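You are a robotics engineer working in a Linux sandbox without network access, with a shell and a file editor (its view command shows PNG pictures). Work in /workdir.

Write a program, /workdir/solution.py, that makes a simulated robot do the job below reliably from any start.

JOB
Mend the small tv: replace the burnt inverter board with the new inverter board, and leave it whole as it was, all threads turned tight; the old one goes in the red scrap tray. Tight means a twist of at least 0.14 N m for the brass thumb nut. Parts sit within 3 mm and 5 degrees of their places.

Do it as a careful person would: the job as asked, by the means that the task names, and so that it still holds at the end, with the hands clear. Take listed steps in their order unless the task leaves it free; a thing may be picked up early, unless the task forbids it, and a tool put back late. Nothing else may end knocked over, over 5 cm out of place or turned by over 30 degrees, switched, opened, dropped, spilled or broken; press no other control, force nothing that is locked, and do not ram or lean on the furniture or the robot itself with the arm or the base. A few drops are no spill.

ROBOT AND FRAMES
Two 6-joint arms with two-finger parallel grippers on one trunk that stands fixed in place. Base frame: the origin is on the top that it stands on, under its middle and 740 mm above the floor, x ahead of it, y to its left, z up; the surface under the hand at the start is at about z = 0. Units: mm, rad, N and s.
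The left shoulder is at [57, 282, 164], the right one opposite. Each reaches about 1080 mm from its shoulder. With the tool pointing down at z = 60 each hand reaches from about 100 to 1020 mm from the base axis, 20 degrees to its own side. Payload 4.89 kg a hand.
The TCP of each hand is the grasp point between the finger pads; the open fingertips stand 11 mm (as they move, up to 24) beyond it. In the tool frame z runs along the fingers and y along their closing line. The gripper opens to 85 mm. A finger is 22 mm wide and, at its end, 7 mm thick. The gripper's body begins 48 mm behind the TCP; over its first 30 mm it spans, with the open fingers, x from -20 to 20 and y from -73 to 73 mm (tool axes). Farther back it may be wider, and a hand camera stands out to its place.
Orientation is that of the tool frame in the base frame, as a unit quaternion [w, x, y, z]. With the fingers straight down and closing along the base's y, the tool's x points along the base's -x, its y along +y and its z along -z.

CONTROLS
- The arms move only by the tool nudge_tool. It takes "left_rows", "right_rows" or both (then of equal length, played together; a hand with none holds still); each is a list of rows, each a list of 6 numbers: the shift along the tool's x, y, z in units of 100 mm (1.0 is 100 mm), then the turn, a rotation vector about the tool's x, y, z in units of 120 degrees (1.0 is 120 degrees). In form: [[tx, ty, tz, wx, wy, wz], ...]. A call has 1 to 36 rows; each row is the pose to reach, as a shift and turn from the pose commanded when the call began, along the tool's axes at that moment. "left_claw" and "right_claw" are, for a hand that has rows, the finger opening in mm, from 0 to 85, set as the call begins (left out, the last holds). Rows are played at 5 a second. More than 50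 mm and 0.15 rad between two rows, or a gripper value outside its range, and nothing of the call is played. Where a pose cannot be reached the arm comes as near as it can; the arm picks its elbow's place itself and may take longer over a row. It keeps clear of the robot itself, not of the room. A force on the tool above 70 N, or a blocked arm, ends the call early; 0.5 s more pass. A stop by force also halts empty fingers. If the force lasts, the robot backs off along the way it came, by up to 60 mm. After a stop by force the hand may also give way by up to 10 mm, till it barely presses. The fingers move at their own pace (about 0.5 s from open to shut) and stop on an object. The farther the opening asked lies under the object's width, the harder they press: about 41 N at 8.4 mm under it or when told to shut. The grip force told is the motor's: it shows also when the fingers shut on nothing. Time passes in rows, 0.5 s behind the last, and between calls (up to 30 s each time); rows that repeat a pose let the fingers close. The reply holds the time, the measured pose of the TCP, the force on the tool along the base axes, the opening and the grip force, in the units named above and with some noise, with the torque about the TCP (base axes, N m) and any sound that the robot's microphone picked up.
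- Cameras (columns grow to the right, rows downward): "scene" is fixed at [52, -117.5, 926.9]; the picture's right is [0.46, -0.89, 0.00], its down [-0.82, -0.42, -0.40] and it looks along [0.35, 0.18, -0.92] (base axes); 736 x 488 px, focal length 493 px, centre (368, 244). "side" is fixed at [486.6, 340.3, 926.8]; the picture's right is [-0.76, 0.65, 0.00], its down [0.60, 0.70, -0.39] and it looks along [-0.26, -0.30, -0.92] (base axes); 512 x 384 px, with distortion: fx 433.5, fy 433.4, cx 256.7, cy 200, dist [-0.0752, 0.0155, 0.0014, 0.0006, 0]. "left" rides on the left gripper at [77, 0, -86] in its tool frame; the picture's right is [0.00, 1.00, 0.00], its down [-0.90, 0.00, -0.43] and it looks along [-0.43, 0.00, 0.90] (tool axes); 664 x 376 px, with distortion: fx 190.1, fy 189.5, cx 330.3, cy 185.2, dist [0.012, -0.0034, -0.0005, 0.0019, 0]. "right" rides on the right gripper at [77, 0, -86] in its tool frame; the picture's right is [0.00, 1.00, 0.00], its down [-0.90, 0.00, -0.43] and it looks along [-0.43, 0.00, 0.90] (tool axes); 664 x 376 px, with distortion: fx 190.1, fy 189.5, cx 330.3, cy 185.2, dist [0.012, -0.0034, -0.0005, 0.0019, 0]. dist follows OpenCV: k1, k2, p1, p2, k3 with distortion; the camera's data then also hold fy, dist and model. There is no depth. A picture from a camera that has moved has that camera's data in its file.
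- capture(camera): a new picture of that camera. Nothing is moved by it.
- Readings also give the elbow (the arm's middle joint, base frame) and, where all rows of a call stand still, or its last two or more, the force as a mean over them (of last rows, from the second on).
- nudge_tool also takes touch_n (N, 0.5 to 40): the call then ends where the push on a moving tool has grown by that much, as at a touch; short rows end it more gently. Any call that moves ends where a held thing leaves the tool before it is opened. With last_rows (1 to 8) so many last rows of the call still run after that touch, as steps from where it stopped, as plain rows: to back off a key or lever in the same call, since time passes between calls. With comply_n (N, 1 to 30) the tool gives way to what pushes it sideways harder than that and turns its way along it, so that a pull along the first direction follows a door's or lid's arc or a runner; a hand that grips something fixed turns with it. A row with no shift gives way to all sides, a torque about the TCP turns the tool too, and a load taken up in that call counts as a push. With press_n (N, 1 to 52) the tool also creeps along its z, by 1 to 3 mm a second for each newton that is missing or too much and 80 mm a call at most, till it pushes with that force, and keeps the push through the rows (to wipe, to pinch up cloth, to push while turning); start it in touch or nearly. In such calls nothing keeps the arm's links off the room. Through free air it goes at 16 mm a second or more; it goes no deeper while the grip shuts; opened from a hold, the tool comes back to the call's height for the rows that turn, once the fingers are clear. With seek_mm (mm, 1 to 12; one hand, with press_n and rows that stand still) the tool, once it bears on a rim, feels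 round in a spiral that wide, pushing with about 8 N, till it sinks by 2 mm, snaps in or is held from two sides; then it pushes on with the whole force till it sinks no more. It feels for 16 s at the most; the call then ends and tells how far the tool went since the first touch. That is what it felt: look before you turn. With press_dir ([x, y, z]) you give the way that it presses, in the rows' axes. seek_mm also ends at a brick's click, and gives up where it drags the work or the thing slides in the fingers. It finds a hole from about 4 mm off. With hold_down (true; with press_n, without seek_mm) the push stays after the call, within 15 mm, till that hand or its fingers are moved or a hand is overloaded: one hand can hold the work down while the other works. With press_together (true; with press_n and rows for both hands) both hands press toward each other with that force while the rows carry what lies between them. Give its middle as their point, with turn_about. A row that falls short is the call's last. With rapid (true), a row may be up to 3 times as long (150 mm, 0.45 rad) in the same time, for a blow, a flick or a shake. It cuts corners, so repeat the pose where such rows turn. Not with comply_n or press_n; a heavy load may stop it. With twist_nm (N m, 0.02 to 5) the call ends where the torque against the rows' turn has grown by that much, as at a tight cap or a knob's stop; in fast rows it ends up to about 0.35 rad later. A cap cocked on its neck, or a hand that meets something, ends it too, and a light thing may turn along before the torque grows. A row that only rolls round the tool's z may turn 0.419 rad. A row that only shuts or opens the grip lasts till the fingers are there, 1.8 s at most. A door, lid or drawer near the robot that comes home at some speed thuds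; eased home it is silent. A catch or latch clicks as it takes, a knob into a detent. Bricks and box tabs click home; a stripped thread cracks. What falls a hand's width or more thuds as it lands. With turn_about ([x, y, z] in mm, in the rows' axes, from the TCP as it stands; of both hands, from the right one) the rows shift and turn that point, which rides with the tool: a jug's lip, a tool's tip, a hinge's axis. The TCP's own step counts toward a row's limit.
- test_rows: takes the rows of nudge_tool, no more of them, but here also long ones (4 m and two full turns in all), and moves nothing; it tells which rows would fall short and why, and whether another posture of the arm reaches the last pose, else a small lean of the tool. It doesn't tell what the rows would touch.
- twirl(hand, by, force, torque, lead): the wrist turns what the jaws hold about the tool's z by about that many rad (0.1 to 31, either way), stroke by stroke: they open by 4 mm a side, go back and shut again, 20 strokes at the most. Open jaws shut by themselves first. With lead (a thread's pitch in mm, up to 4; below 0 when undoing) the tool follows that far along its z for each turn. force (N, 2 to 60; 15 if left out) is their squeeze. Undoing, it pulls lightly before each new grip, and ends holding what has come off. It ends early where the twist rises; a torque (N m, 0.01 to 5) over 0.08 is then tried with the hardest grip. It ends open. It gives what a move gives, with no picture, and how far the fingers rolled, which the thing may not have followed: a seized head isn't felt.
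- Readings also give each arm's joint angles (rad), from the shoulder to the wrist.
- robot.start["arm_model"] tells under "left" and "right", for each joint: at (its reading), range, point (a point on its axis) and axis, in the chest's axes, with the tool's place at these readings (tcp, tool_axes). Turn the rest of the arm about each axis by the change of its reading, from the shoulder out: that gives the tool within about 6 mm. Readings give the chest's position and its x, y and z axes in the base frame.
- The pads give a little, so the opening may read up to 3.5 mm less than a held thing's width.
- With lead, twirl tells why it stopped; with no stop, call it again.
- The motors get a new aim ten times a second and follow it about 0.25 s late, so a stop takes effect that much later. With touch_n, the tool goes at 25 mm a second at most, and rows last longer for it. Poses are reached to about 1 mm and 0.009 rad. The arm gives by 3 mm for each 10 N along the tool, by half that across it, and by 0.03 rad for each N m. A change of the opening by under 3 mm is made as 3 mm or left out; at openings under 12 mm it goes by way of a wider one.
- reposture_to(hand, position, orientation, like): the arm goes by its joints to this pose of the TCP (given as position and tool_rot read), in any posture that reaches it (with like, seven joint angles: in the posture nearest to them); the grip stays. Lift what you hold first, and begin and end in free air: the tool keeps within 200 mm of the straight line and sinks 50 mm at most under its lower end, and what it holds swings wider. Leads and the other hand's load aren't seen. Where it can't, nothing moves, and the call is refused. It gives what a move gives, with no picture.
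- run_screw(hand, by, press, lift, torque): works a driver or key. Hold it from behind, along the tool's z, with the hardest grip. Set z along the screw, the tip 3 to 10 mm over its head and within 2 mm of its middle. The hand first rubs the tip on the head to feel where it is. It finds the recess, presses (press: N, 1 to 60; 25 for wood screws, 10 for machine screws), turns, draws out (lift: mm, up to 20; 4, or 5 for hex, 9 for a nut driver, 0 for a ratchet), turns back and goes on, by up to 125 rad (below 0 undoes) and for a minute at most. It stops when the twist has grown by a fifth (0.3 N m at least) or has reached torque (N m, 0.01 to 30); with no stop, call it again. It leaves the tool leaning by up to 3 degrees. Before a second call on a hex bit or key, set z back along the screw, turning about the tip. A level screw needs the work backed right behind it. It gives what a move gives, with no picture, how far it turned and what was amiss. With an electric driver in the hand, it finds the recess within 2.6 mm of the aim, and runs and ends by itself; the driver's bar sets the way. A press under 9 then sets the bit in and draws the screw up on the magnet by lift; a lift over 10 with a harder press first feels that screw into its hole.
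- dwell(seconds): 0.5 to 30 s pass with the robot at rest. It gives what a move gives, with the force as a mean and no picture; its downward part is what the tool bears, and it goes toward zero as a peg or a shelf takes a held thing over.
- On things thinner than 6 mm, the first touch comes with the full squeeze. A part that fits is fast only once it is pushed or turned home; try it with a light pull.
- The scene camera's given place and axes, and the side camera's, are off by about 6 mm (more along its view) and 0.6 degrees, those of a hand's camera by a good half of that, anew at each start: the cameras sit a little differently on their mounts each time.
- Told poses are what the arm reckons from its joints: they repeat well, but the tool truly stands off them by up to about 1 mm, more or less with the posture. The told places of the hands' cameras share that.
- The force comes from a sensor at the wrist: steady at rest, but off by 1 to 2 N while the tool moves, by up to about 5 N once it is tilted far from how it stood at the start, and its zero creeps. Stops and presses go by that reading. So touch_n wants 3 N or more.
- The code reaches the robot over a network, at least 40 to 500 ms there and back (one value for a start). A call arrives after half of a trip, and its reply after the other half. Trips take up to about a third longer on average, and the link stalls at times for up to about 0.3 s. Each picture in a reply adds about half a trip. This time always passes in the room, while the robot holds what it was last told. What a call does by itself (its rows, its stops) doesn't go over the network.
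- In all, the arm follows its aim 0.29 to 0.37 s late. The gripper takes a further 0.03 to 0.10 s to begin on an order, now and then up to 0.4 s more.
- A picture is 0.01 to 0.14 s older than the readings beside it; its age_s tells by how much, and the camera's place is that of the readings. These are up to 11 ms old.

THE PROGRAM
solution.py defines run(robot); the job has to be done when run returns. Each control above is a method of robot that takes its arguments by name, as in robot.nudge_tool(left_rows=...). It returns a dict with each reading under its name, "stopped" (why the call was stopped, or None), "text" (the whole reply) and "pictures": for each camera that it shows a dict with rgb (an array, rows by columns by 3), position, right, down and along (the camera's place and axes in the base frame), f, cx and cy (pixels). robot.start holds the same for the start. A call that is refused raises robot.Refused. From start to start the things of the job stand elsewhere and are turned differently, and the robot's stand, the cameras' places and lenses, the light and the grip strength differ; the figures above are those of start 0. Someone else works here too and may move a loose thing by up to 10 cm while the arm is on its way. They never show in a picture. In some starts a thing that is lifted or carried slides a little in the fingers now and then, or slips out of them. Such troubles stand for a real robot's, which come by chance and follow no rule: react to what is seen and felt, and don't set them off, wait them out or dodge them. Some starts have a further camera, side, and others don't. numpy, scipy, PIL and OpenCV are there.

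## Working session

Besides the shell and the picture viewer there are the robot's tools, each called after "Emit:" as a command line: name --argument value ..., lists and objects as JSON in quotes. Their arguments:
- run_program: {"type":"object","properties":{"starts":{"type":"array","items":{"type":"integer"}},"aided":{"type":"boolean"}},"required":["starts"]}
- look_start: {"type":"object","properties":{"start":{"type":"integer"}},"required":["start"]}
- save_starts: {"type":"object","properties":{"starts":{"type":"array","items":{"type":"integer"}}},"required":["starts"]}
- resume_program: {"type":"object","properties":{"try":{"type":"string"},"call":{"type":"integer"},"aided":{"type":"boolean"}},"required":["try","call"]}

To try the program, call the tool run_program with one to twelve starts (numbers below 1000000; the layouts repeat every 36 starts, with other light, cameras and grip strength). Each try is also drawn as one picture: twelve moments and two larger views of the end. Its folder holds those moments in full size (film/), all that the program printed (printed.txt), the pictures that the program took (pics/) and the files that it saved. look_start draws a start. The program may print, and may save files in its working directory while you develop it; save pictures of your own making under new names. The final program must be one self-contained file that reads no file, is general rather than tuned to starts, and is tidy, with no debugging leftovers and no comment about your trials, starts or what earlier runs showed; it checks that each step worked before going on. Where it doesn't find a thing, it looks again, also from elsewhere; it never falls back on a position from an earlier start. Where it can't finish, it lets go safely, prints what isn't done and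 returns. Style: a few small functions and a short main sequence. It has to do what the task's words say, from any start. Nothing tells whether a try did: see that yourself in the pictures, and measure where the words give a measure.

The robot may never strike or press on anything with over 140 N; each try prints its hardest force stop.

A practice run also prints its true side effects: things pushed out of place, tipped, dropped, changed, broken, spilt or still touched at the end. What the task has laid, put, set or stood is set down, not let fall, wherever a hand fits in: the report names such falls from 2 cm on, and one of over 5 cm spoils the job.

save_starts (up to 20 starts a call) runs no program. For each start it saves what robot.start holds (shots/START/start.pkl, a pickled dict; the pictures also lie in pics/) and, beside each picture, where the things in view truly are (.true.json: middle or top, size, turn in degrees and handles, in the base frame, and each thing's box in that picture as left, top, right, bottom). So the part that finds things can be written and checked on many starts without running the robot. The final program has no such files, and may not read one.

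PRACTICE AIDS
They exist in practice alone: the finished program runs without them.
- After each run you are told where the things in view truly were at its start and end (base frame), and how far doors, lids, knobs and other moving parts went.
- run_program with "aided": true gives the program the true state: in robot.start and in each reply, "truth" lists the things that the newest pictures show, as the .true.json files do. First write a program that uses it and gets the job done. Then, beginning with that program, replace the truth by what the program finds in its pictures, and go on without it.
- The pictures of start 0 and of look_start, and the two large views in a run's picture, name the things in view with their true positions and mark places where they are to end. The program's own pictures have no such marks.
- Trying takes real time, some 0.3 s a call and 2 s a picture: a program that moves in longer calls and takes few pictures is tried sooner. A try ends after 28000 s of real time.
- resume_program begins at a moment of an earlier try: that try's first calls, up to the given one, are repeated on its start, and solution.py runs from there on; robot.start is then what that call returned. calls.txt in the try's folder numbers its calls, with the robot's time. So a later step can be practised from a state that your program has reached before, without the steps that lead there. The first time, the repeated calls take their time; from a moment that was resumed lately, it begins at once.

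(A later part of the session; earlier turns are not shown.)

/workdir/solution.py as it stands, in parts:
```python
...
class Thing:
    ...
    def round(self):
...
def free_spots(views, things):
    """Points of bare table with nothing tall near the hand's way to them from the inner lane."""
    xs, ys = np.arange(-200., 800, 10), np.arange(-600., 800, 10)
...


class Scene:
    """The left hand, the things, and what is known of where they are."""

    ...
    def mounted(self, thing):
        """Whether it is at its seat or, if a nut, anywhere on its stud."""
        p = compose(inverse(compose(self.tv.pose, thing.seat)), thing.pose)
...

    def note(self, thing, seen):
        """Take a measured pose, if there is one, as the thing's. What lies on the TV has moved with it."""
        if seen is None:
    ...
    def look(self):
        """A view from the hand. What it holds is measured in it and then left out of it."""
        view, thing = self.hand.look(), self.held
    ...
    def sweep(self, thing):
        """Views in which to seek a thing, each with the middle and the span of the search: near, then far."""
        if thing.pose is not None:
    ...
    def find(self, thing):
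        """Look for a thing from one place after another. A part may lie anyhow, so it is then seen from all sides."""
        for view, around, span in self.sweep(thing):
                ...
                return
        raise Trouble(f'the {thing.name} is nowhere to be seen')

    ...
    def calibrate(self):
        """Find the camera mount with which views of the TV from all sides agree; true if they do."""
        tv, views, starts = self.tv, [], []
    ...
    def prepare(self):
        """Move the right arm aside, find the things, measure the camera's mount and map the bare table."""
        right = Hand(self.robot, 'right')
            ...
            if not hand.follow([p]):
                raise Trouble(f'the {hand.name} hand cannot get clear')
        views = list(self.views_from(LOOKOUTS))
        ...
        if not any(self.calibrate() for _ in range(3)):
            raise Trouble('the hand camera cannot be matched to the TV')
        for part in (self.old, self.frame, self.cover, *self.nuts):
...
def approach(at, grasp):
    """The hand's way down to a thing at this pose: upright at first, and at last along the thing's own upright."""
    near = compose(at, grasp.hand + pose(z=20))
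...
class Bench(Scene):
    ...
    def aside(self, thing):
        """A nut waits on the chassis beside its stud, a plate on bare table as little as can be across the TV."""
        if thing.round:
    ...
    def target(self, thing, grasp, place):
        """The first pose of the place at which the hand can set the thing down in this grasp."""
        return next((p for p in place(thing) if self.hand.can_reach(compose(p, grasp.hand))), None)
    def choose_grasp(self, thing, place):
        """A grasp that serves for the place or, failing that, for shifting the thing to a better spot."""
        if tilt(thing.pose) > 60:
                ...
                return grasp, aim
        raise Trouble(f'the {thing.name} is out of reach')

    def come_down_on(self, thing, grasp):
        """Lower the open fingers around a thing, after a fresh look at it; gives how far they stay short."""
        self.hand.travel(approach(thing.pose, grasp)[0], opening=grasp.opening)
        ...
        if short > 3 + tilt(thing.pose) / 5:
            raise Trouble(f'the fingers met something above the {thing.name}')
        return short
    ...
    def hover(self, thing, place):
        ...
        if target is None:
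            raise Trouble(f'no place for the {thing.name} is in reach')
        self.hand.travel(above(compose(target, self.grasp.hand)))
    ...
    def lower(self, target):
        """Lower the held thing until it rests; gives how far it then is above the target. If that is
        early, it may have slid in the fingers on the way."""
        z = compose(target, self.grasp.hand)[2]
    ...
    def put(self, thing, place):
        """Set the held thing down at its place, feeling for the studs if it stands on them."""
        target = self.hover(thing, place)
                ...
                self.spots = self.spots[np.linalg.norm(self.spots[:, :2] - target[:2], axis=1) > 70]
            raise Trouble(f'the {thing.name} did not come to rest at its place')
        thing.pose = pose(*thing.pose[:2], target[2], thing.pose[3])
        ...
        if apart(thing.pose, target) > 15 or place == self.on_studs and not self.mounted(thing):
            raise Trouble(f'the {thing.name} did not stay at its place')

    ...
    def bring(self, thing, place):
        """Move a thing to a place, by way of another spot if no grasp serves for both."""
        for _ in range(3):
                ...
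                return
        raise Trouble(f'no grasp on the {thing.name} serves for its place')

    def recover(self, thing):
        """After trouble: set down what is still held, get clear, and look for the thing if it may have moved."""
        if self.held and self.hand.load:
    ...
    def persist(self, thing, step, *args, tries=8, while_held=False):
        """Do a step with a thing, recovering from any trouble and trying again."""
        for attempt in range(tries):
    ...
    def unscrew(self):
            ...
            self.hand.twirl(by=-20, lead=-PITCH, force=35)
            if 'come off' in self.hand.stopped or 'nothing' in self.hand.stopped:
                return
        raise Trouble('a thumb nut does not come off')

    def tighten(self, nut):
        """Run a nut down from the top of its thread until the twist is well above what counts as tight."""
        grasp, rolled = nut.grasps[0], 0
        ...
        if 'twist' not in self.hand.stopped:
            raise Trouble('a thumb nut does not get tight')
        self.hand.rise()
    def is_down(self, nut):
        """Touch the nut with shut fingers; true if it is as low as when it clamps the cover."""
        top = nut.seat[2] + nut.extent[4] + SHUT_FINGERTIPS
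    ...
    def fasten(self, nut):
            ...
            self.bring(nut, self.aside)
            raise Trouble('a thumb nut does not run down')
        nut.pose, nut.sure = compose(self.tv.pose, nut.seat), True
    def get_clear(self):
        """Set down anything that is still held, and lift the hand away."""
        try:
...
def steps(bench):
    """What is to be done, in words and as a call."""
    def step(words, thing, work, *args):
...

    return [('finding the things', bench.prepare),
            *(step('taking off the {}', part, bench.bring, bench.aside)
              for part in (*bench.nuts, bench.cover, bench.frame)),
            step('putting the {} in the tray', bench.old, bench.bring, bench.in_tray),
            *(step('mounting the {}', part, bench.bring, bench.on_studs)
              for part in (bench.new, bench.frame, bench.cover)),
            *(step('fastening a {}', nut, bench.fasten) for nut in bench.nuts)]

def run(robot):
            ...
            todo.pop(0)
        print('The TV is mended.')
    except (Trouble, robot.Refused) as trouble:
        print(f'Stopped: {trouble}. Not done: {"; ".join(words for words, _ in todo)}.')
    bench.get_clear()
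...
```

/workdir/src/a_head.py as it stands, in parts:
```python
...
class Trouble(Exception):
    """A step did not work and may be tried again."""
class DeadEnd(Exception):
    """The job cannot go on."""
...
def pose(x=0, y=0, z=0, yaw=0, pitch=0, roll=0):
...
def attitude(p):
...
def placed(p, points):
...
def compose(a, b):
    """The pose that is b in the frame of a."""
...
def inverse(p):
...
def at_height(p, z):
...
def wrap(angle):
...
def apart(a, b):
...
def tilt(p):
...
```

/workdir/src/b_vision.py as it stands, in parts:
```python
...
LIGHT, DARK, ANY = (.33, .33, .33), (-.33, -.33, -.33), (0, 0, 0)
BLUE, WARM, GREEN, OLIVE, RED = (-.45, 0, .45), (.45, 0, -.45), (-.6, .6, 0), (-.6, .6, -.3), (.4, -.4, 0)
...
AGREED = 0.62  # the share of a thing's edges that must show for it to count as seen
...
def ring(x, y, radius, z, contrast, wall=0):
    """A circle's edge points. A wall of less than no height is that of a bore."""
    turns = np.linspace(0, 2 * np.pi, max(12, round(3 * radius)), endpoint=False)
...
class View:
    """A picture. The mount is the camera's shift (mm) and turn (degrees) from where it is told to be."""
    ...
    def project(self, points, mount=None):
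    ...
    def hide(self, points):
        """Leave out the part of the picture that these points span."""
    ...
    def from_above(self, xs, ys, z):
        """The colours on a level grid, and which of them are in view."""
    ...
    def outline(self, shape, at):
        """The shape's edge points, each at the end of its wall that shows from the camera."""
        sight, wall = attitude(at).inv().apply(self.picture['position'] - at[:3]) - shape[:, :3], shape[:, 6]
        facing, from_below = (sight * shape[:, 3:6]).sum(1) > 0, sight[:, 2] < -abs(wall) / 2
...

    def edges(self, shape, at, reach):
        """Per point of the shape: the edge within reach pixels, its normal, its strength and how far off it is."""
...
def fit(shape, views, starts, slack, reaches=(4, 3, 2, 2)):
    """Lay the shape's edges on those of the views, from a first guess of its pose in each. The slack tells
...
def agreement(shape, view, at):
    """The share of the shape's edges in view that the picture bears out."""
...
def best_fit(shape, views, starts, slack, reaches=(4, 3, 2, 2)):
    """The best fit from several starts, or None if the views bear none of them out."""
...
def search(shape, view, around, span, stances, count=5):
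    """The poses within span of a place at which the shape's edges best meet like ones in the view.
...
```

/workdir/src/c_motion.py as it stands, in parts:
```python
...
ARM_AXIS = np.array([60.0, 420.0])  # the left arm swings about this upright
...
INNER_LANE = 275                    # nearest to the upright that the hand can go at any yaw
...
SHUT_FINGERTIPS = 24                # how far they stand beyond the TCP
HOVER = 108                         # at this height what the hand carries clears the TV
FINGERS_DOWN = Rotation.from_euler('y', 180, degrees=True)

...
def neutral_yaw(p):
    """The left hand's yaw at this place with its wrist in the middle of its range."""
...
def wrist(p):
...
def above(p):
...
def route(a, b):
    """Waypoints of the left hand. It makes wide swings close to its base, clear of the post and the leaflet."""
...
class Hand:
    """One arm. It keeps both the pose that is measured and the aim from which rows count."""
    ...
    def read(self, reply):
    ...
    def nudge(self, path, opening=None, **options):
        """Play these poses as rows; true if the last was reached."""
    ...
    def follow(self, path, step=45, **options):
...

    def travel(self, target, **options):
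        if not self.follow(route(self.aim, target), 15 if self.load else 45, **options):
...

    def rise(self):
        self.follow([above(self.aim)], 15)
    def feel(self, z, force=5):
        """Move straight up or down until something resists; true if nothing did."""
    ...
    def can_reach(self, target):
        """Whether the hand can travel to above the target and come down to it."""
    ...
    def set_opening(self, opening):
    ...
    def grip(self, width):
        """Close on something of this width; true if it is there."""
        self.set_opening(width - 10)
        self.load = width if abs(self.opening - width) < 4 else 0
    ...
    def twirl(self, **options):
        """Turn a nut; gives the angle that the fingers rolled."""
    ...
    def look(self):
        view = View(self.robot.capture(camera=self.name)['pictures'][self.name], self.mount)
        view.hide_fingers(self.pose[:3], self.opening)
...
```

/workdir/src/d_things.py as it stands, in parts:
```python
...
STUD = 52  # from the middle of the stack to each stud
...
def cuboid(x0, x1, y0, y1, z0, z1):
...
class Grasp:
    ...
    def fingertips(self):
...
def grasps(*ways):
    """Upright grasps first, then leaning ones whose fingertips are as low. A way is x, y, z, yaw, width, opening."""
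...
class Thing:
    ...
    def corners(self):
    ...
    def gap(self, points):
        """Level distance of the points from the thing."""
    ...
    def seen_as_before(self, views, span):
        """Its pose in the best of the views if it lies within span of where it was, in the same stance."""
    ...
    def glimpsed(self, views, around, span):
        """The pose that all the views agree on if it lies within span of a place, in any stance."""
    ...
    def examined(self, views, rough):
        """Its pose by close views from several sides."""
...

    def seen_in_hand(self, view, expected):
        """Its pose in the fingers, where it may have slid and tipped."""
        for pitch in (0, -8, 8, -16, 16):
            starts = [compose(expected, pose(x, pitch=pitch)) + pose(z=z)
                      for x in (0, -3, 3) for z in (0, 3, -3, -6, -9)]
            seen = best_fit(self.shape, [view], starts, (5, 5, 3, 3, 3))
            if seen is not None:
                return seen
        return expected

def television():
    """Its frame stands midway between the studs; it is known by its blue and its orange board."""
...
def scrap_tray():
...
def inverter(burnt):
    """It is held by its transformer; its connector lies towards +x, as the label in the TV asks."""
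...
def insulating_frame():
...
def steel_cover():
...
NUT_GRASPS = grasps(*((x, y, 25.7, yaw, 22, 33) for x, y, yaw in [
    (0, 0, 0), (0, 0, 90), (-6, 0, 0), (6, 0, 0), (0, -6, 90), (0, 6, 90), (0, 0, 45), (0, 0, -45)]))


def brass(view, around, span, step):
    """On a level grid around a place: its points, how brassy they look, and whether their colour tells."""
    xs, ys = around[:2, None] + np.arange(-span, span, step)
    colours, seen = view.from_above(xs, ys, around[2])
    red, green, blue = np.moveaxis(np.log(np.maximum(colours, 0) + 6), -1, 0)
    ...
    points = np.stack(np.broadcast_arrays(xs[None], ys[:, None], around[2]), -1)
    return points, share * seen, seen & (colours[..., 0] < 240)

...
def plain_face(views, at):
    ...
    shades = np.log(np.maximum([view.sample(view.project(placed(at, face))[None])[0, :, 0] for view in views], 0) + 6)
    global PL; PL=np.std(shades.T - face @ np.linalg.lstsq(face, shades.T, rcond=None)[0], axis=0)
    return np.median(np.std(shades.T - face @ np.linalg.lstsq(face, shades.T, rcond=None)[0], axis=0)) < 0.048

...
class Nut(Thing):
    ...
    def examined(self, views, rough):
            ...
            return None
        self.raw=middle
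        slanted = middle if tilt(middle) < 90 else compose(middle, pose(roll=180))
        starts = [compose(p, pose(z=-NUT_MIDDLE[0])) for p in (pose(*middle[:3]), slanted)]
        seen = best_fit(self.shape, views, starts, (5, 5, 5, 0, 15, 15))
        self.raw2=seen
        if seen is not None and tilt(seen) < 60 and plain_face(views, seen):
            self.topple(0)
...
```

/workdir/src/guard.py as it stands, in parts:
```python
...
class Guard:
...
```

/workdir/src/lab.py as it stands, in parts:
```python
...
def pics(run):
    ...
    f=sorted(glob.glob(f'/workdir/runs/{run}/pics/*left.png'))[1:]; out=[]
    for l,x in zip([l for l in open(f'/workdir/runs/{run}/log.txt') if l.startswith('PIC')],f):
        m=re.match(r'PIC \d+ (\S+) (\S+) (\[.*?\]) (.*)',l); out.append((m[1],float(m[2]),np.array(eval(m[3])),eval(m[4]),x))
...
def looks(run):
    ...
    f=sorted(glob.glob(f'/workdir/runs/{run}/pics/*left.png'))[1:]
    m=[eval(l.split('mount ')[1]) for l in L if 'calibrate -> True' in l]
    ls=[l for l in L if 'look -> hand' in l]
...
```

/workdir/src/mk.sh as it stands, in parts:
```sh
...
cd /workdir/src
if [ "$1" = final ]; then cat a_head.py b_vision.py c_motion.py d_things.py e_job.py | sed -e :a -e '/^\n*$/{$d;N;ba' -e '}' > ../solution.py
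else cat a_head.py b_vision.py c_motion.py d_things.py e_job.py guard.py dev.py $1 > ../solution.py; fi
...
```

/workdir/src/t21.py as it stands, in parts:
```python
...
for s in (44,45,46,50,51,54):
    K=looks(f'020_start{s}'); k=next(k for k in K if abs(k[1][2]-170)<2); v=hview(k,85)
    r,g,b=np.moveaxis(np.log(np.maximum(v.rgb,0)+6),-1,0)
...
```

View /workdir/pics/z.png

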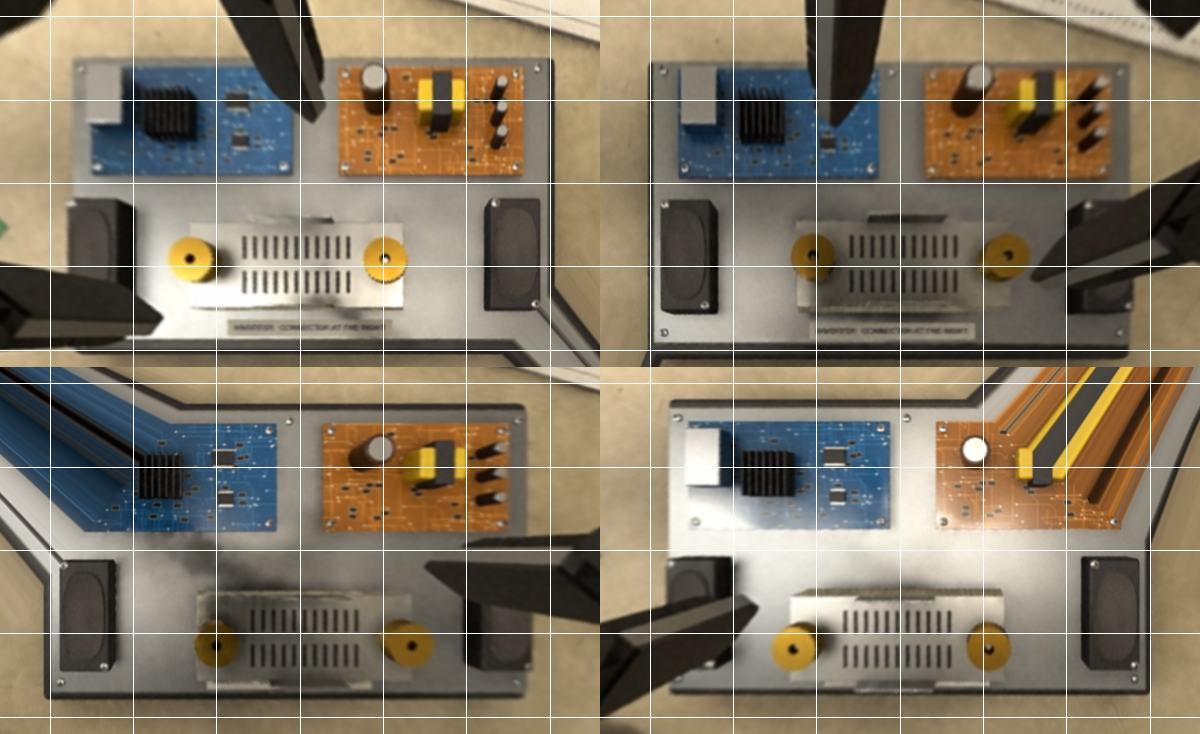

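```bash
cd /workdir/src; cat > t24.py <<'E'
from lab import *
D=[]
for run in sorted(glob.glob('/workdir/runs/0[12][09]_*')):
    run=os.path.basename(run); L=open(f'/workdir/runs/{run}/log.txt').read().split('\n')
    try: K=looks(run)
    except Exception as e: continue
    for k in K:
        o=float(k[2].split('open ')[1]); i=L.index(k[2])
        if 21<o<23 and k[1][2]>100 and ('019' in run or 'tilt 0' in L[i+1]): D.append((hview(k,22),k[1]))
print(len(D))
for r,wall,zb,rb in ((11.1,9,12.8,2.5),(11.3,3,12.8,2.5),(11.1,0,12.8,2.5),(11.3,0,12.8,2.5),(11.1,1.5,12.8,2.3),(11.1,1.5,13,2.1)):
    n=Nut(0); n.shape=np.vstack([ring(0,0,r,zb,WARM,wall),ring(0,0,rb,zb,DARK)]); z=[];a=[]
    for v,h in D:
        e=compose(h,pose(z=-27.2)); p=n.seen_in_hand(v,e); z.append(p[2]-e[2]); a.append(agreement(n.shape,v,p))
    print(r,wall,np.round(z,1),np.round(np.mean(a),2),np.round(min(a),2))
n=Nut(0); ims=[]
for v,h in D[:12]:
    e=compose(h,pose(z=-27.2)); p=n.seen_in_hand(v,e); u=v.project(p[:3]+(0,0,9)).astype(int); ims.append(draw(v,[(n.shape,p)],4,(u[0]-30,u[1]-30,u[0]+30,u[1]+30),mask=True))
cv2.imwrite('/workdir/pics/z.png',np.vstack([np.hstack(ims[:6]),np.hstack(ims[6:12])]))
E
python3 t24.py
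```

```text
Traceback (most recent call last):
  File "/workdir/src/t24.py", line 4, in <module>
    run=os.path.basename(run); L=open(f'/workdir/runs/{run}/log.txt').read().split('\n')
                                 ~~~~^^^^^^^^^^^^^^^^^^^^^^^^^^^^^^^^
FileNotFoundError: [Errno 2] No such file or directory: '/workdir/runs/010_start0/log.txt'
```

View /workdir/pics/z.png

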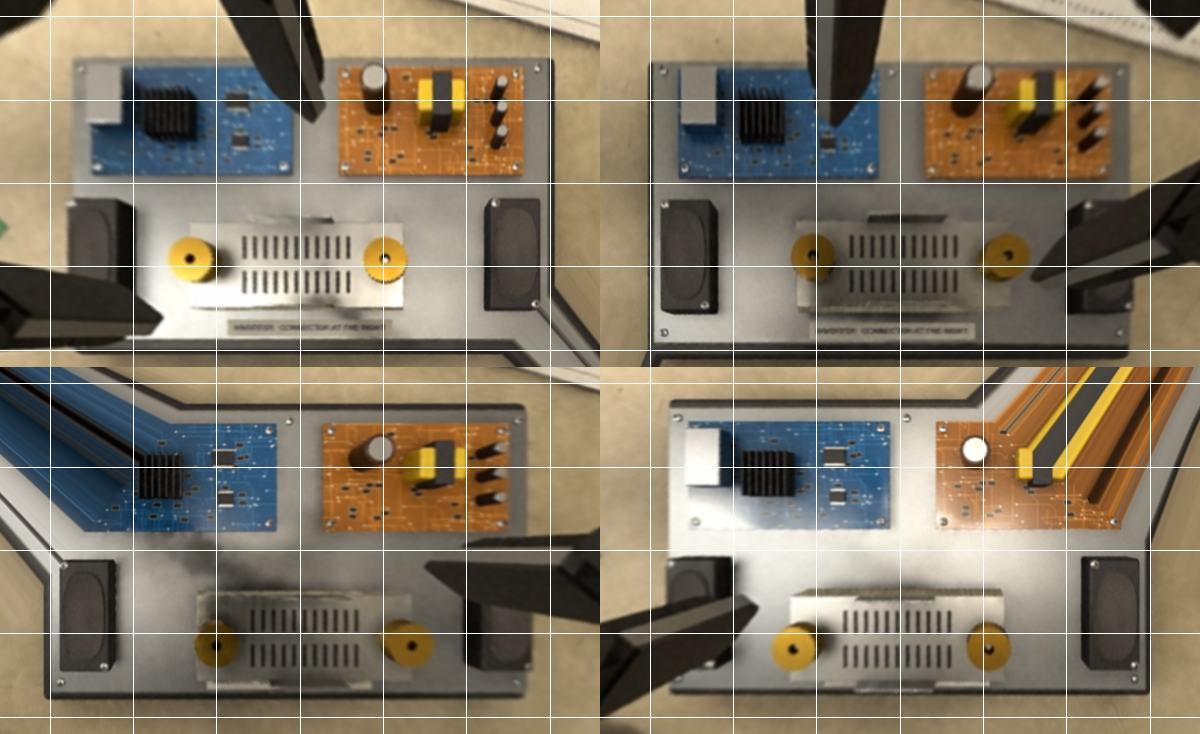

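```bash
cd /workdir/src; sed -i "s#glob.glob('/workdir/runs/0\[12\]\[09\]_\*')#glob.glob('/workdir/runs/019_*')+glob.glob('/workdir/runs/020_*')#" t24.py; python3 t24.py
```

```text
37
11.1 9 [ 2.2 -0.2  0.7 -0.1  0.4  1.8 -0.8  1.4  1.4  0.   0.8  0.   0.   1.4  1.6 -0.9 -0.5 -0.5  1.3  0.2  1.9  1.2  0.8  1.5  1.8  0.9  0.4  0.3  1.5 -0.6 -1.8 -1.3  0.
 -1.7 -1.2 -0.7 -0.1] 0.76 0.09
11.3 3 [ 2.  -0.5  0.7 -0.3  0.2  1.7 -1.1  1.4  1.1  1.7  0.6  0.3  0.1  1.1  1.4 -1.2 -0.7 -0.6  1.2 -0.   1.7  1.   0.7  1.4  0.   0.6  0.   0.2  1.5  0.  -2.  -1.5 -2.5
 -1.8 -1.4 -1.  -0.4] 0.67 0.14
11.1 0 [ 2.2 -0.1  0.9 -0.1  0.   1.9 -0.7  1.6  0.   1.6  0.7  0.3  0.3  1.2  1.7 -1.  -0.5 -0.5  1.3  0.2  1.9  1.2  0.9  1.5  1.7  0.8  0.4  0.5  1.7  0.  -1.8 -1.3  0.
 -1.5 -1.1 -0.7 -0.3] 0.7 0.09
11.3 0 [ 1.9 -0.4  0.6 -0.4  0.1  1.7 -1.   1.4  1.1  1.5  0.6  0.2  0.   0.9  1.5 -1.3 -0.6 -0.6  1.2  0.   1.8  1.   0.7  1.5  1.6  0.7  0.   0.4  0.   0.  -2.  -1.6  0.
 -1.8 -1.3 -0.9 -0.4] 0.74 0.06
11.1 1.5 [ 2.1 -0.2  1.   0.1  0.3  1.9 -0.7  1.6  1.3  2.   0.   0.4  0.4  1.3  1.7 -1.  -0.4 -0.4  1.3  0.3  2.   1.3  0.   1.6  1.7  0.5  0.   0.5  0.   0.  -1.9  0.   0.
 -1.7 -1.1 -0.6 -0.2] 0.7 0.09
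11.1 1.5 [ 2.1  0.   0.8 -0.  -0.4  1.7 -0.8  1.3  1.3  1.9  0.   0.3  0.2  1.4  1.7 -1.3 -0.6 -0.5  0.   0.1  0.   1.2  0.   1.5  0.   0.6  0.   0.3  0.   0.   0.   0.   0.
 -1.7 -1.2 -0.9 -0.3] 0.6 0.06
```

View /workdir/pics/z.png

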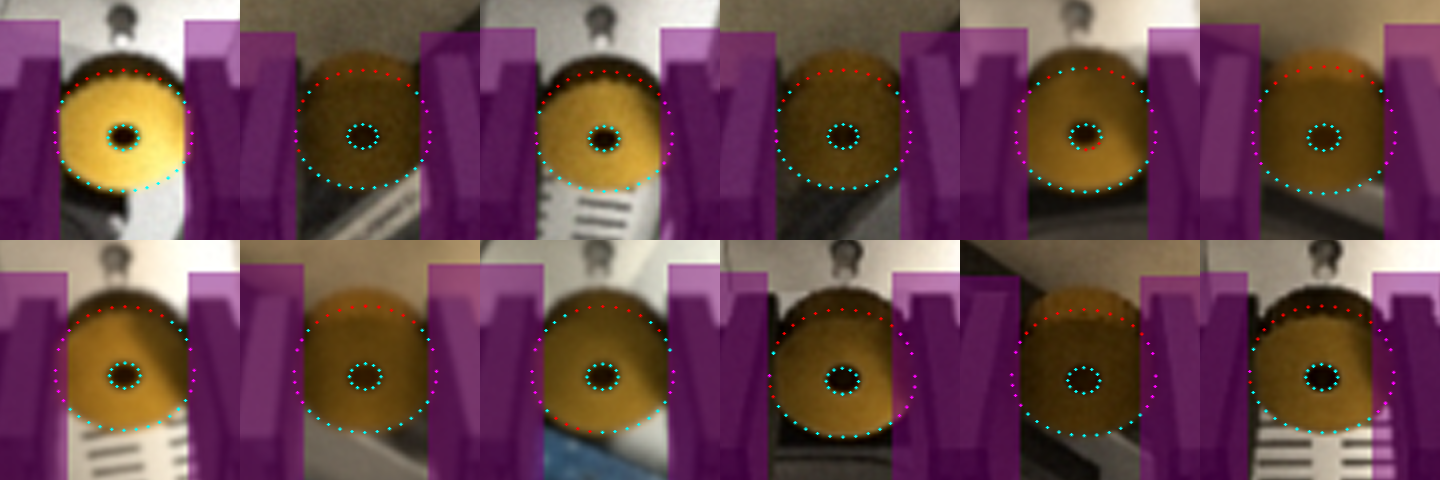

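```bash
cd /workdir/src; python3 - <<'E'
s=open('d_things.py').read()
s=s.replace("    global PL; PL=np.std(shades.T - face @ np.linalg.lstsq(face, shades.T, rcond=None)[0], axis=0)\n","")
s=s.replace("        self.raw=middle\n","").replace("        self.raw2=seen\n","")
s=s.replace("return points, share * seen, seen & (colours[..., 0] < 240)","return points, share * seen, seen & ((colours[..., 0] < 240) | (share > 0.5))")
a=s.index("    def seen_in_hand(self, view, expected):\n        starts = []")
s=s[:a]+'''    def seen_in_hand(self, view, expected):
        """Its pose in the fingers. Only a clear slide downwards can be told from this one view."""
        edges = np.vstack([ring(0, 0, 11.1, 12.8, WARM, wall=9), ring(0, 0, 2.5, 12.8, DARK)])
        starts = [] if self.toppled else [expected - pose(z=z) for z in (0, 3, 6, 9)]
        seen = best_fit(edges, [view], starts, (0.5, 0.5, 4))
        return seen if seen is not None and seen[2] < expected[2] - 2.3 else expected


'''
s=s.replace('''(0, 0, 45), (0, 0, -45)]))
''','''(0, 0, 45), (0, 0, -45)]))

# A toppled nut is taken with the hand leaning one way, and set down a quarter turn on with it leaning the other.
QUARTER_TURNS = {angle: [Grasp(compose(pose(z=NUT_MIDDLE[stance], pitch=lean), pose(-side, 0, 21.7)), 22, 33)
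                         for stance, lean in ((angle, 55), (angle - 90, -35))]
                 for angle, side in ((180, 7), (90, 0))}
''')
open('d_things.py','w').write(s)

s=open('b_vision.py').read()
s=s.replace('''    """A circle's edge points. A wall of less than no height is that of a bore."""''','''    """A circle's edge points."""''')
a=s.index("        sight, wall = attitude(at)"); b=s.index("    def edges")
s=s[:a]+'''        sight = placed(inverse(at), self.picture['position']) - shape[:, :3]
        return shape[:, :3] - np.outer(shape[:, 6] * ((sight * shape[:, 3:6]).sum(1) > 0), [0, 0, 1])

'''+s[b:]
s=s.replace("each at the end of its wall that shows from the camera","each at the foot of its wall if that faces the camera")
open('b_vision.py','w').write(s)

s=open('c_motion.py').read()
a=s.index("    def travel"); b=s.index("    def rise")
s=s[:a]+'''    def go(self, path, **options):
        """Follow a path gently with a load, and by feel when empty and low; true if its end was reached."""
        if not self.load and path[:, 2].min() < OVER_ALL:
            options['touch_n'] = 10
        return self.follow(path, 15 if self.load else 45, **options)

    def travel(self, target, dip=lambda path: 0, **options):
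        """Go to a target, on the way lower by what dip gives for each point of the route."""
        path = route(self.aim, target)
        path[1:-1, 2] -= dip(path[1:-1, :3])
        if not self.go(path, **options):
            raise Trouble(f'the {self.name} hand did not get where it was sent: {self.stopped or "out of reach"}')

'''+s[b:]
s=s.replace("FINGERS_DOWN =","OVER_ALL = 330                      # at this height the hand clears the leaflet\nFINGERS_DOWN =")
s=s.replace("self.set_opening(width - 10)","self.set_opening(max(width - 10, 0))")
open('c_motion.py','w').write(s)
E
cat > e_job.py <<'E'
# ---------------------------------------------------------------- finding

LOOKOUTS = (pose(330, 300, 400), pose(250, 0, 380, -60), pose(130, 120, 380, -170), pose(330, 300, 400, 140))
RIGHT_HAND_REST = pose(255, -158, 680, 30)
TV_TRANSFORMER = cuboid(70, 100, 87, 113, 35, 55)


def free_spots(views, things):
    """Points of bare table with nothing tall near the hand's way to them from the inner lane."""
    xs, ys = np.arange(-200., 900, 10), np.arange(-600., 900, 10)
    points = np.stack(np.broadcast_arrays(xs[None], ys[:, None], 0), -1)
    known = np.min([thing.gap(points.reshape(-1, 3)) for thing in things], axis=0).reshape(len(ys), -1) < 40
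    bare = known | (np.linalg.norm(points[..., :2] - ARM_AXIS, axis=-1) < 240)
    middle = np.linalg.norm(points[..., :2] - (200, 100), axis=-1) < 280
    for view in views:
        colours, seen = view.from_above(xs, ys, 0)
        tint = cv2.blur(np.diff(np.log(np.maximum(colours, 0) + 10), axis=-1), (3, 3))
        bare |= seen & (abs(tint - np.median(tint[seen & middle & ~known], 0)) < 0.05).all(-1)
    bare = cv2.morphologyEx(np.uint8(bare), cv2.MORPH_CLOSE, np.ones((3, 3)))
    room = 10 * cv2.distanceTransform(bare, cv2.DIST_L2, 5)
    bearings, distances = np.radians(np.arange(-110, 30, 1.5)), np.arange(INNER_LANE + 15, 830, 15.)
    spots = ARM_AXIS + distances[None, :, None] * np.c_[np.cos(bearings), np.sin(bearings)][:, None]
    cells = np.float32((spots - (xs[0], ys[0])) / 10)
    free = np.minimum.accumulate(cv2.remap(room, cells, None, cv2.INTER_LINEAR), axis=1) > 105
    return np.c_[spots[free], np.zeros(free.sum())]


class Scene:
    """The left hand, the things, and what is known of where they are."""

    def __init__(self, robot):
        self.robot, self.hand = robot, Hand(robot, 'left')
        self.tv, self.tray, self.old, self.new = television(), scrap_tray(), inverter(True), inverter(False)
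        self.frame, self.cover, self.nuts = insulating_frame(), steel_cover(), [Nut(-STUD), Nut(STUD)]
        self.things = [self.tv, self.tray, self.old, self.new, self.frame, self.cover, *self.nuts]
        for a, b in (self.nuts, (self.old, self.new)):
            a.twin, b.twin = b, a
        self.held = self.grasp = None
        self.spots = np.zeros((0, 3))

    def others(self, thing):
        return [other for other in self.things if other is not thing]

    def on_tv(self, thing):
        if thing.pose is None or thing is self.held:
            return False
        return thing.pose[2] > 22 and self.tv.gap(thing.pose[:3]) == 0

    def mounted(self, thing):
        """Whether it is at its seat or, if a nut, anywhere on its stud."""
        p = compose(inverse(compose(self.tv.pose, thing.seat)), thing.pose)
        upright_over_it = np.hypot(*p[:2]) < 3 and tilt(p) < 5 and not thing.toppled
        return upright_over_it and (-4 < p[2] < 12 if thing in self.nuts else abs(p[2]) < 4 and abs(p[3]) < 5)

    def note(self, thing, seen):
        """Take a measured pose, if there is one, as the thing's. What lies on the TV has moved with it."""
        if seen is None:
            return False
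        if thing.pose is not None and not (thing in self.nuts and tilt(seen) > 1):
            turned = wrap(seen[3] - (self.tv if thing in self.nuts else thing).pose[3])
            seen = compose(seen, pose(yaw=-thing.symmetry * round(turned / thing.symmetry)))
        if thing is self.tv:
            for rider in list(filter(self.on_tv, self.things)):
                rider.pose = compose(seen, compose(inverse(thing.pose), rider.pose))
        thing.pose, thing.sure = seen, True
        return True

    def look(self):
        """A view from the hand. What it holds is measured in it and then left out of it."""
        view, thing = self.hand.look(), self.held
        if thing:
            thing.pose = thing.seen_in_hand(view, compose(self.hand.pose, inverse(self.grasp.hand)))
            self.grasp = replace(self.grasp, hand=compose(inverse(thing.pose), self.hand.pose))
            view.hide(thing.corners())
        return view

    def views_from(self, lookouts):
        for lookout in lookouts:
            if self.hand.can_reach(lookout):
                if self.hand.go(route(self.hand.aim, lookout), opening=None if self.held else 85):
                    yield self.look()

    def views_around(self, p, z, turns):
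        """Views from over a place, or from as near to it as is safe, facing several ways."""
        over = pose(*min(self.spots, key=lambda spot: apart(spot, p), default=p)[:2], z)
        return self.views_from(over + pose(yaw=neutral_yaw(over) + turn) for turn in turns)

    def without_lookalikes(self, thing, view):
        """The view without what else has the colour of a nut, if one is sought."""
        if thing in self.nuts:
            view.hide(placed(self.tv.pose, TV_TRANSFORMER))
            for other in [thing.twin] if self.mounted(self.new) else [thing.twin, self.new]:
                view.hide(other.corners())
        return view

    def sweep(self, thing):
        """Views in which to seek a thing, each with the middle and the span of the search: near, then far."""
        for z, turns in () if thing.pose is None else ((170, (0, 120, -120)), (230, (-60, 60, 150))):
            for view in self.views_around(thing.pose, z, turns):
                yield view, thing.pose, z
        for view in self.views_from(LOOKOUTS):
            yield view, pose(220, 0), 450
        yield View(self.robot.capture(camera='scene')['pictures']['scene'], np.zeros(6)), pose(220, 0), 450

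    def find(self, thing):
        """Look for a thing from one place after another. A part may lie anyhow, so it is then seen from all sides."""
        for turn, (view, around, span) in zip(itertools.cycle((0, 30, -30)), self.sweep(thing)):
            if thing.grasps:
                seen = thing.glimpsed([self.without_lookalikes(thing, view)], around, span)
                if seen is not None:
                    close = self.views_around(seen, max(HOVER, seen[2] + 85), np.array([0, 120, -120]) + turn)
                    seen = thing.examined([self.without_lookalikes(thing, each) for each in close], seen)
            else:
                seen = thing.seen_as_before([view], span)
            if self.note(thing, seen):
                return
        raise DeadEnd(f'the {thing.name} is nowhere to be seen')

    def unmoved(self, thing, view):
        """Measure a thing anew; true if it lies about as it did."""
        before, toppled = thing.pose, thing.toppled
        if not self.note(thing, thing.seen_as_before([view], 130)):
            self.find(thing)
        return apart(before, thing.pose) < 12 and abs(wrap(before[3] - thing.pose[3])) < 8 and thing.toppled == toppled

    def calibrate(self):
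        """Find the camera mount with which views of the TV from all sides agree; true if they do."""
        tv, views, starts = self.tv, [], []
        for view in itertools.chain(self.views_around(tv.pose, 200, [135]),
                                    self.views_around(tv.pose, 130, (135, 45, -45, -135)),
                                    self.views_from([above(tv.pose)])):
            seen = best_fit(tv.shape, [view], search(tv.shape, view, tv.pose, 40, [pose()]), (20, 20, 15, 8))
            if seen is not None:
                views.append(view)
                starts.append(seen)
        if len(views) > 3:
            starts[0] = at_height(starts[0], 0)
            seen = fit(tv.shape, views, starts, (30, 30, 0, 10, 0, 0, 5, 5, 8, .5, .5, .5), (4, 4, 3, 2, 2))
            if min(agreement(tv.shape, view, seen) for view in views) > AGREED:
                return self.note(tv, seen)
        self.hand.mount[:] = 0
        self.find(tv)
        return False

    def prepare(self):
        """Move the right arm aside, find the things, measure the camera's mount and map the bare table."""
        right = Hand(self.robot, 'right')
        for hand, p in ((self.hand, at_height(self.hand.aim, 420)), (right, at_height(right.aim, 450)),
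                        (self.hand, LOOKOUTS[0]), (right, RIGHT_HAND_REST)):
            if not hand.follow([p]):
                raise DeadEnd(f'the {hand.name} hand cannot get clear')
        views = list(self.views_from(LOOKOUTS))
        if not self.note(self.tv, self.tv.seen_as_before(views, 450)):
            self.find(self.tv)
        if not any(self.calibrate() for _ in range(3)):
            raise DeadEnd('the hand camera cannot be matched to the TV')
        for part in (self.old, self.frame, self.cover, *self.nuts):
            part.pose = compose(self.tv.pose, part.seat)
        for thing in (self.tray, self.new):
            if not self.note(thing, thing.seen_as_before(views, 450)):
                self.find(thing)
        self.spots = free_spots(views, self.things)


# ---------------------------------------------------------------- handling

PITCH, THREAD = 0.8, 4.8  # of the studs, and how far a nut runs down on them
SEATED = 2.7              # a part that stands higher than this above its seat is not on the studs


def approach(at, grasp):
    """The hand's way down to a thing at this pose: upright at first, and at last along the thing's own upright."""
    near = compose(at, grasp.hand + pose(z=20))
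    return [at_height(near, max(HOVER, near[2]) + tilt(at)), near, compose(at, grasp.hand)]


class Bench(Scene):
    """The work. A place is a function that gives the poses at which a thing may be set down there."""

    def aside(self, thing):
        """A nut waits on the chassis beside its stud, a plate on bare table as little as can be across the TV."""
        if thing in self.nuts:
            options = [compose(self.tv.pose, pose(np.sign(thing.seat[0]) * 90, 10, 30.5, yaw)) for yaw in (0, 180)]
            return sorted(options, key=lambda p: abs(wrist(p) - wrist(self.hand.aim)))
        across = np.mean([self.tv.gap(way) == 0 for way in np.linspace(thing.pose[:3], self.spots, 12)], axis=0)
        spots = self.spots[np.argsort(np.linalg.norm(self.spots - thing.pose[:3], axis=1) * (1 + 2 * across))]
        options = []
        for turn in (0, 90, -90):
            yaws = np.array([neutral_yaw(p) for p in spots]) + turn
            half = 35 * np.c_[np.cos(np.radians(yaws)), np.sin(np.radians(yaws)), 0 * yaws]
            gaps = np.min([other.gap(spots + side * half) for other in self.others(thing) for side in (-1, 0, 1)], 0)
            options += [(i, pose(*spots[i], yaws[i])) for i in np.flatnonzero(gaps > 55)[:40:13]]
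        return [p for _, p in sorted(options, key=lambda option: option[0])]

    def in_tray(self, thing):
        shifts = itertools.product((0, 18, -18), (0, 22, -22), (0, 180))
        return [compose(self.tray.pose, pose(x, y, 4, yaw)) for x, y, yaw in shifts]

    def on_studs(self, thing):
        return [compose(self.tv.pose, thing.seat + pose(z=THREAD if thing in self.nuts else 0))]

    def target(self, thing, grasp, place):
        """The first pose of the place at which the hand can set the thing down in this grasp."""
        return next((p for p in place(thing) if self.hand.can_reach(compose(p, grasp.hand))), None)

    def crowded(self, thing, grasp):
        """Whether the fingertips would come down on another thing."""
        tips = placed(thing.pose, grasp.fingertips())
        return not self.mounted(thing) and any(np.any((other.gap(tips) < 1) & (tips[:, 2] < other.corners()[:, 2].max()))
                                               for other in self.others(thing))

    def choose_grasp(self, thing, place):
        """A grasp that serves for the place or, failing that, for shifting the thing to a better spot."""
        options = [(grasp, place) for grasp in (thing.grasps[:1] if place == self.on_studs else thing.grasps)]
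        options += [(grasp, self.aside) for grasp in thing.grasps]
        options.sort(key=lambda option: 2 * thing.tried[option[0].way] + self.crowded(thing, option[0]))
        for grasp, aim in options:
            if self.hand.can_reach(compose(thing.pose, grasp.hand)) and self.target(thing, grasp, aim) is not None:
                return grasp, aim
        raise DeadEnd(f'the {thing.name} is out of reach')

    def come_down_on(self, thing, grasp):
        """Lower the open fingers around a thing, after a fresh look at it; gives how far they stay short."""
        self.hand.travel(approach(thing.pose, grasp)[0], opening=grasp.opening)
        guide = self.tv if self.mounted(thing) else thing
        if not thing.toppled and not self.unmoved(guide, self.look()):
            raise Trouble(f'the {guide.name} was not where it had been')
        way = approach(thing.pose, grasp)
        self.hand.travel(way[0], opening=grasp.opening)
        thing.sure = False
        self.hand.follow(way[1:], 4, touch_n=5)
        short = apart(self.hand.aim, way[-1])
        if short > 4.5 + tilt(thing.pose) / 5:
            thing.tried[grasp.way] += 1
            raise Trouble(f'the fingers met something above the {thing.name}')
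        return short

    def pick(self, thing, grasp):
        short = self.come_down_on(thing, grasp)
        if thing in self.nuts and self.mounted(thing):
            self.unscrew()
        if self.hand.grip(grasp.width):
            self.held, self.grasp = thing, replace(grasp, hand=grasp.hand + pose(z=short))
            if self.hand.feel(approach(thing.pose, grasp)[0][2], force=12):
                return
            self.release()
        thing.tried[grasp.way] += 1
        raise Trouble(f'the {thing.name} did not come up with the fingers')

    def hover(self, thing, place):
        """Carry the held thing, low where the TV allows, to above its place; gives its pose there."""
        support = {self.in_tray: self.tray, self.on_studs: self.tv}.get(place)
        for _ in range(3):
            target = self.target(thing, self.grasp, place)
            if target is None:
                break
            self.hand.travel(above(compose(target, self.grasp.hand)), dip=lambda way: 42 * (self.tv.gap(way) > 110))
            view = self.look()
            if support is None:
                return target
            target = compose(inverse(support.pose), target)
            if self.unmoved(support, view):
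                return compose(support.pose, target)
        raise Trouble(f'no place for the {thing.name} is in reach')

    def lower(self, target):
        """Lower the held thing until it rests; gives how far it then is above the target. If that is
        early, it may have slid in the fingers on the way."""
        z = compose(target, self.grasp.hand)[2]
        self.hand.feel(z - 8)
        if self.hand.pose[2] > z + SEATED:
            self.look()
        self.held.pose = compose(self.hand.pose, inverse(self.grasp.hand))
        return self.held.pose[2] - target[2]

    def put(self, thing, place):
        """Set the held thing down at its place, feeling for the studs if it stands on them."""
        target = self.hover(thing, place)
        self.hand.travel(above(compose(target, self.grasp.hand)))
        height = self.lower(target)
        if place == self.on_studs and height > SEATED:
            self.hand.nudge([self.hand.aim] * 3, press_n=6, seek_mm=3)
            height = self.lower(target)
        if not -6 < height < (SEATED if place == self.on_studs else 10):
            self.spots = self.spots[(np.linalg.norm(self.spots - target[:3], axis=1) > 70) | (target[2] > 0)]
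            raise Trouble(f'the {thing.name} did not come to rest at its place')
        thing.pose = pose(*thing.pose[:2], target[2], thing.pose[3])
        self.release()
        self.hand.rise()
        if not self.note(thing, thing.seen_as_before([self.look()], 20)):
            self.find(thing)
        if apart(thing.pose, target) > 15 or place == self.on_studs and not self.mounted(thing):
            thing.tried[self.grasp.way] += 1
            raise Trouble(f'the {thing.name} did not stay at its place')
        thing.tried.clear()

    def release(self):
        self.hand.set_opening(self.grasp.opening)
        self.held = None

    def bring(self, thing, place):
        """Move a thing to a place, by way of another spot if no grasp serves for both."""
        for _ in range(3):
            grasp, aim = self.choose_grasp(thing, place)
            self.pick(thing, grasp)
            self.put(thing, aim)
            if aim == place:
                return
        raise Trouble(f'no grasp on the {thing.name} serves for its place')

    def recover(self, thing):
        """After trouble: set down what is still held, get clear, and look for the thing if it may have moved."""
        if self.hand.load:
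            self.hand.rise()
            self.put(thing, self.aside)
        if self.held:
            thing.pose, self.held = compose(self.hand.pose, inverse(self.grasp.hand)), None
        self.hand.set_opening(min(self.hand.opening + 8, 85))
        self.hand.rise()
        if not thing.sure:
            self.find(thing)

    def persist(self, thing, step, *args):
        """Do a step with a thing, recovering from any trouble and trying again."""
        for attempt in range(12):
            try:
                if attempt:
                    self.recover(thing)
                return step(thing, *args)
            except Trouble as trouble:
                reason = str(trouble)
        raise DeadEnd(reason)

    def room_to_lean(self, nut, p, margin):
        """Whether the hand has room to lean both ways over a nut at this pose."""
        line = placed(p, np.outer(np.arange(-120, 301, 60), (1, 0, 0)))
        nothing_tall = np.linalg.norm(line[:, None] - self.spots, axis=-1).min(1).max() < 50 - margin
        return nothing_tall and min(other.gap(line[:-2]).min() for other in self.others(nut)) > 60 + margin

    def turning_places(self, nut):
        """Poses at which a toppled nut could be turned: where it lies, then on open table."""
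        for yaw in range(0, 360, 360 if nut.toppled == 90 else 45):
            if nut.pose[2] < 5 and self.room_to_lean(nut, nut.pose + pose(yaw=yaw), 0):
                yield at_height(nut.pose + pose(yaw=yaw), 0)
        for spot in sorted(self.spots[::11], key=lambda spot: apart(spot, nut.pose)):
            options = (pose(*spot, neutral_yaw(spot) + turn) for turn in (0, 45, -45, 90, -90, 135, -135))
            yield from (p for p in options if self.room_to_lean(nut, p, 20))

    def turn_up(self, nut):
        """Bring a toppled nut to where it can be turned or, if it is there, give it a quarter turn."""
        take, leave = QUARTER_TURNS[nut.toppled]
        for p in itertools.islice(self.turning_places(nut), 80):
            if all(self.hand.can_reach(compose(p, grasp.hand)) for grasp in (take, leave)):
                break
        else:
            raise DeadEnd('there is no room to set a toppled thumb nut upright')
        if np.any(p[:2] != nut.pose[:2]):
            return self.bring(nut, lambda _: [p])
        nut.pose = p
        self.pick(nut, take)
        nut.topple(nut.toppled - 90)
        self.grasp = leave
        self.put(nut, lambda _: [p])

    def unscrew(self):
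        for _ in range(6):
            self.hand.twirl(by=-20, lead=-PITCH, force=35)
            if 'come off' in self.hand.stopped or 'nothing' in self.hand.stopped:
                return
        raise Trouble('a thumb nut does not come off')

    def tighten(self, nut):
        """Run a nut down from the top of its thread until the twist is well above what counts as tight."""
        grasp, rolled = Grasp(pose(z=27.2), 22, 33), 0
        nut.pose, = self.on_studs(nut)
        self.come_down_on(nut, grasp)
        for torque in (0.25, 0.25, 0.25, 0.25, 0.21, 0.18):
            self.hand.feel(nut.seat[2] + grasp.hand[2] + max(THREAD - PITCH * rolled / (2 * np.pi), 0))
            rolled += self.hand.twirl(by=16, lead=PITCH, force=25, torque=torque)
            if 'nothing' in self.hand.stopped or 'twist' in self.hand.stopped:
                break
        if 'twist' not in self.hand.stopped:
            raise Trouble('a thumb nut does not get tight')
        self.hand.rise()

    def is_down(self, nut):
        """Touch the nut with shut fingers; true if it is as low as when it clamps the cover."""
        top = nut.seat[2] + nut.extent[-1, 2] + SHUT_FINGERTIPS
        self.hand.set_opening(0)
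        self.hand.feel(top - 5)
        height = self.hand.pose[2] - top
        self.hand.rise()
        return abs(height) < 2.8

    def fasten(self, nut):
        for _ in range(6):
            if nut.toppled:
                self.turn_up(nut)
        if nut.toppled:
            raise Trouble('a thumb nut does not stay upright')
        if not self.mounted(nut):
            self.bring(nut, self.on_studs)
        self.tighten(nut)
        if not self.is_down(nut):
            self.bring(nut, self.aside)
            raise Trouble('a thumb nut does not run down')
        nut.pose, nut.sure = compose(self.tv.pose, nut.seat), True

    def get_clear(self):
        """Set down anything that is still held, and lift the hand away."""
        try:
            if self.hand.load:
                self.hand.feel(0)
                self.release()
        except Trouble:
            pass
        self.hand.follow([at_height(self.hand.aim, 250)], 15)


def steps(bench):
    """What is to be done, in words and as a call."""
    def step(words, thing, work, *args):
        return words.format(thing.name), functools.partial(bench.persist, thing, work, *args)

    return [('finding the things', bench.prepare),
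            *(step('taking off the {}', part, bench.bring, bench.aside)
              for part in (*bench.nuts, bench.cover, bench.frame)),
            step('putting the {} in the tray', bench.old, bench.bring, bench.in_tray),
            *(step('mounting the {}', part, bench.bring, bench.on_studs)
              for part in (bench.new, bench.frame, bench.cover)),
            *(step('fastening a {}', nut, bench.fasten) for nut in bench.nuts)]


def run(robot):
    bench = Bench(robot)
    todo = steps(bench)
    try:
        while todo:
            todo[0][1]()
            todo.pop(0)
        print('The TV is mended.')
    except (DeadEnd, robot.Refused) as trouble:
        print(f'Stopped: {trouble}. Not done: {"; ".join(words for words, _ in todo)}.')
    bench.get_clear()
E
cat > t25.py <<'E'
exec(open('lab.py').read()); exec(open('e_job.py').read())
class R: start={'left_tool_rot':[0,0,1,0],'left_position':[0,0,0],'left_gripper_width':85,'stopped':None}
ims=[]
for s in range(44,56):
    run=f'020_start{s}'; L=open(f'/workdir/runs/{run}/log.txt').read(); K=[k for k in looks(run)[:4] if k[1][2]>370]
    b=Bench(R); T=L[L.index('calibrate -> True'):]
    b.tv.pose=arr(T,'seen_as_before -> TV '); b.tray.pose=arr(T,'seen_as_before -> scrap tray '); b.new.pose=arr(T,'seen_as_before -> new board ')
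    for p in (b.old,b.frame,b.cover,*b.nuts): p.pose=compose(b.tv.pose,p.seat)
    vs=[hview(k,85) for k in K]; b.spots=free_spots(vs,b.things)
    cov=b.aside(b.cover)[0]; b.cover.pose=cov; fr=b.aside(b.frame)[0]; b.cover.pose=compose(b.tv.pose,b.cover.seat); b.new.pose0=b.new.pose; b.new.pose=b.old.pose
    n=b.nuts[0]; n.topple(180); t=time.time(); P=list(b.turning_places(n))
    xs=np.arange(-200,900,3.5); ys=np.arange(900,-600,-3.5); acc=0; w=0
    for v in vs:
        c,se=v.from_above(xs,ys,0); acc=acc+c*se[...,None]; w=w+se[...,None]
    im=np.uint8(np.clip(acc/np.maximum(w,1),0,255))[:,:,::-1].copy(); f=lambda p:(int((p[0]+200)/3.5),int((900-p[1])/3.5))
    for q in b.spots: cv2.circle(im,f(q),0,(0,160,0))
    for q in P[:80:4]: cv2.line(im,f(q),f(placed(q,(300,0,0))),(255,0,0)); cv2.circle(im,f(q),2,(255,0,0),-1)
    for q in (cov,fr): cv2.line(im,f(placed(q,(62,0,0))),f(placed(q,(-62,0,0))),(0,0,255),3)
    cv2.putText(im,f'{s} n={len(P)}',(3,14),0,.5,(255,255,255)); ims.append(im); print(s,len(K),len(P),Counter(round(wrist(q)) for q in P).most_common(),round(time.time()-t,1))
cv2.imwrite('/workdir/pics/z.png',np.vstack([np.hstack(ims[i:i+6]) for i in (0,6)]))
E
python3 t25.py
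```

```text
44 4 0 [] 0.2
45 4 0 [] 0.1
46 4 0 [] 0.2
47 4 0 [] 0.2
48 4 0 [] 0.2
49 4 0 [] 0.2
50 4 0 [] 0.2
51 4 0 [] 0.2
52 4 0 [] 0.2
53 4 0 [] 0.1
54 4 0 [] 0.1
55 4 0 [] 0.2
```

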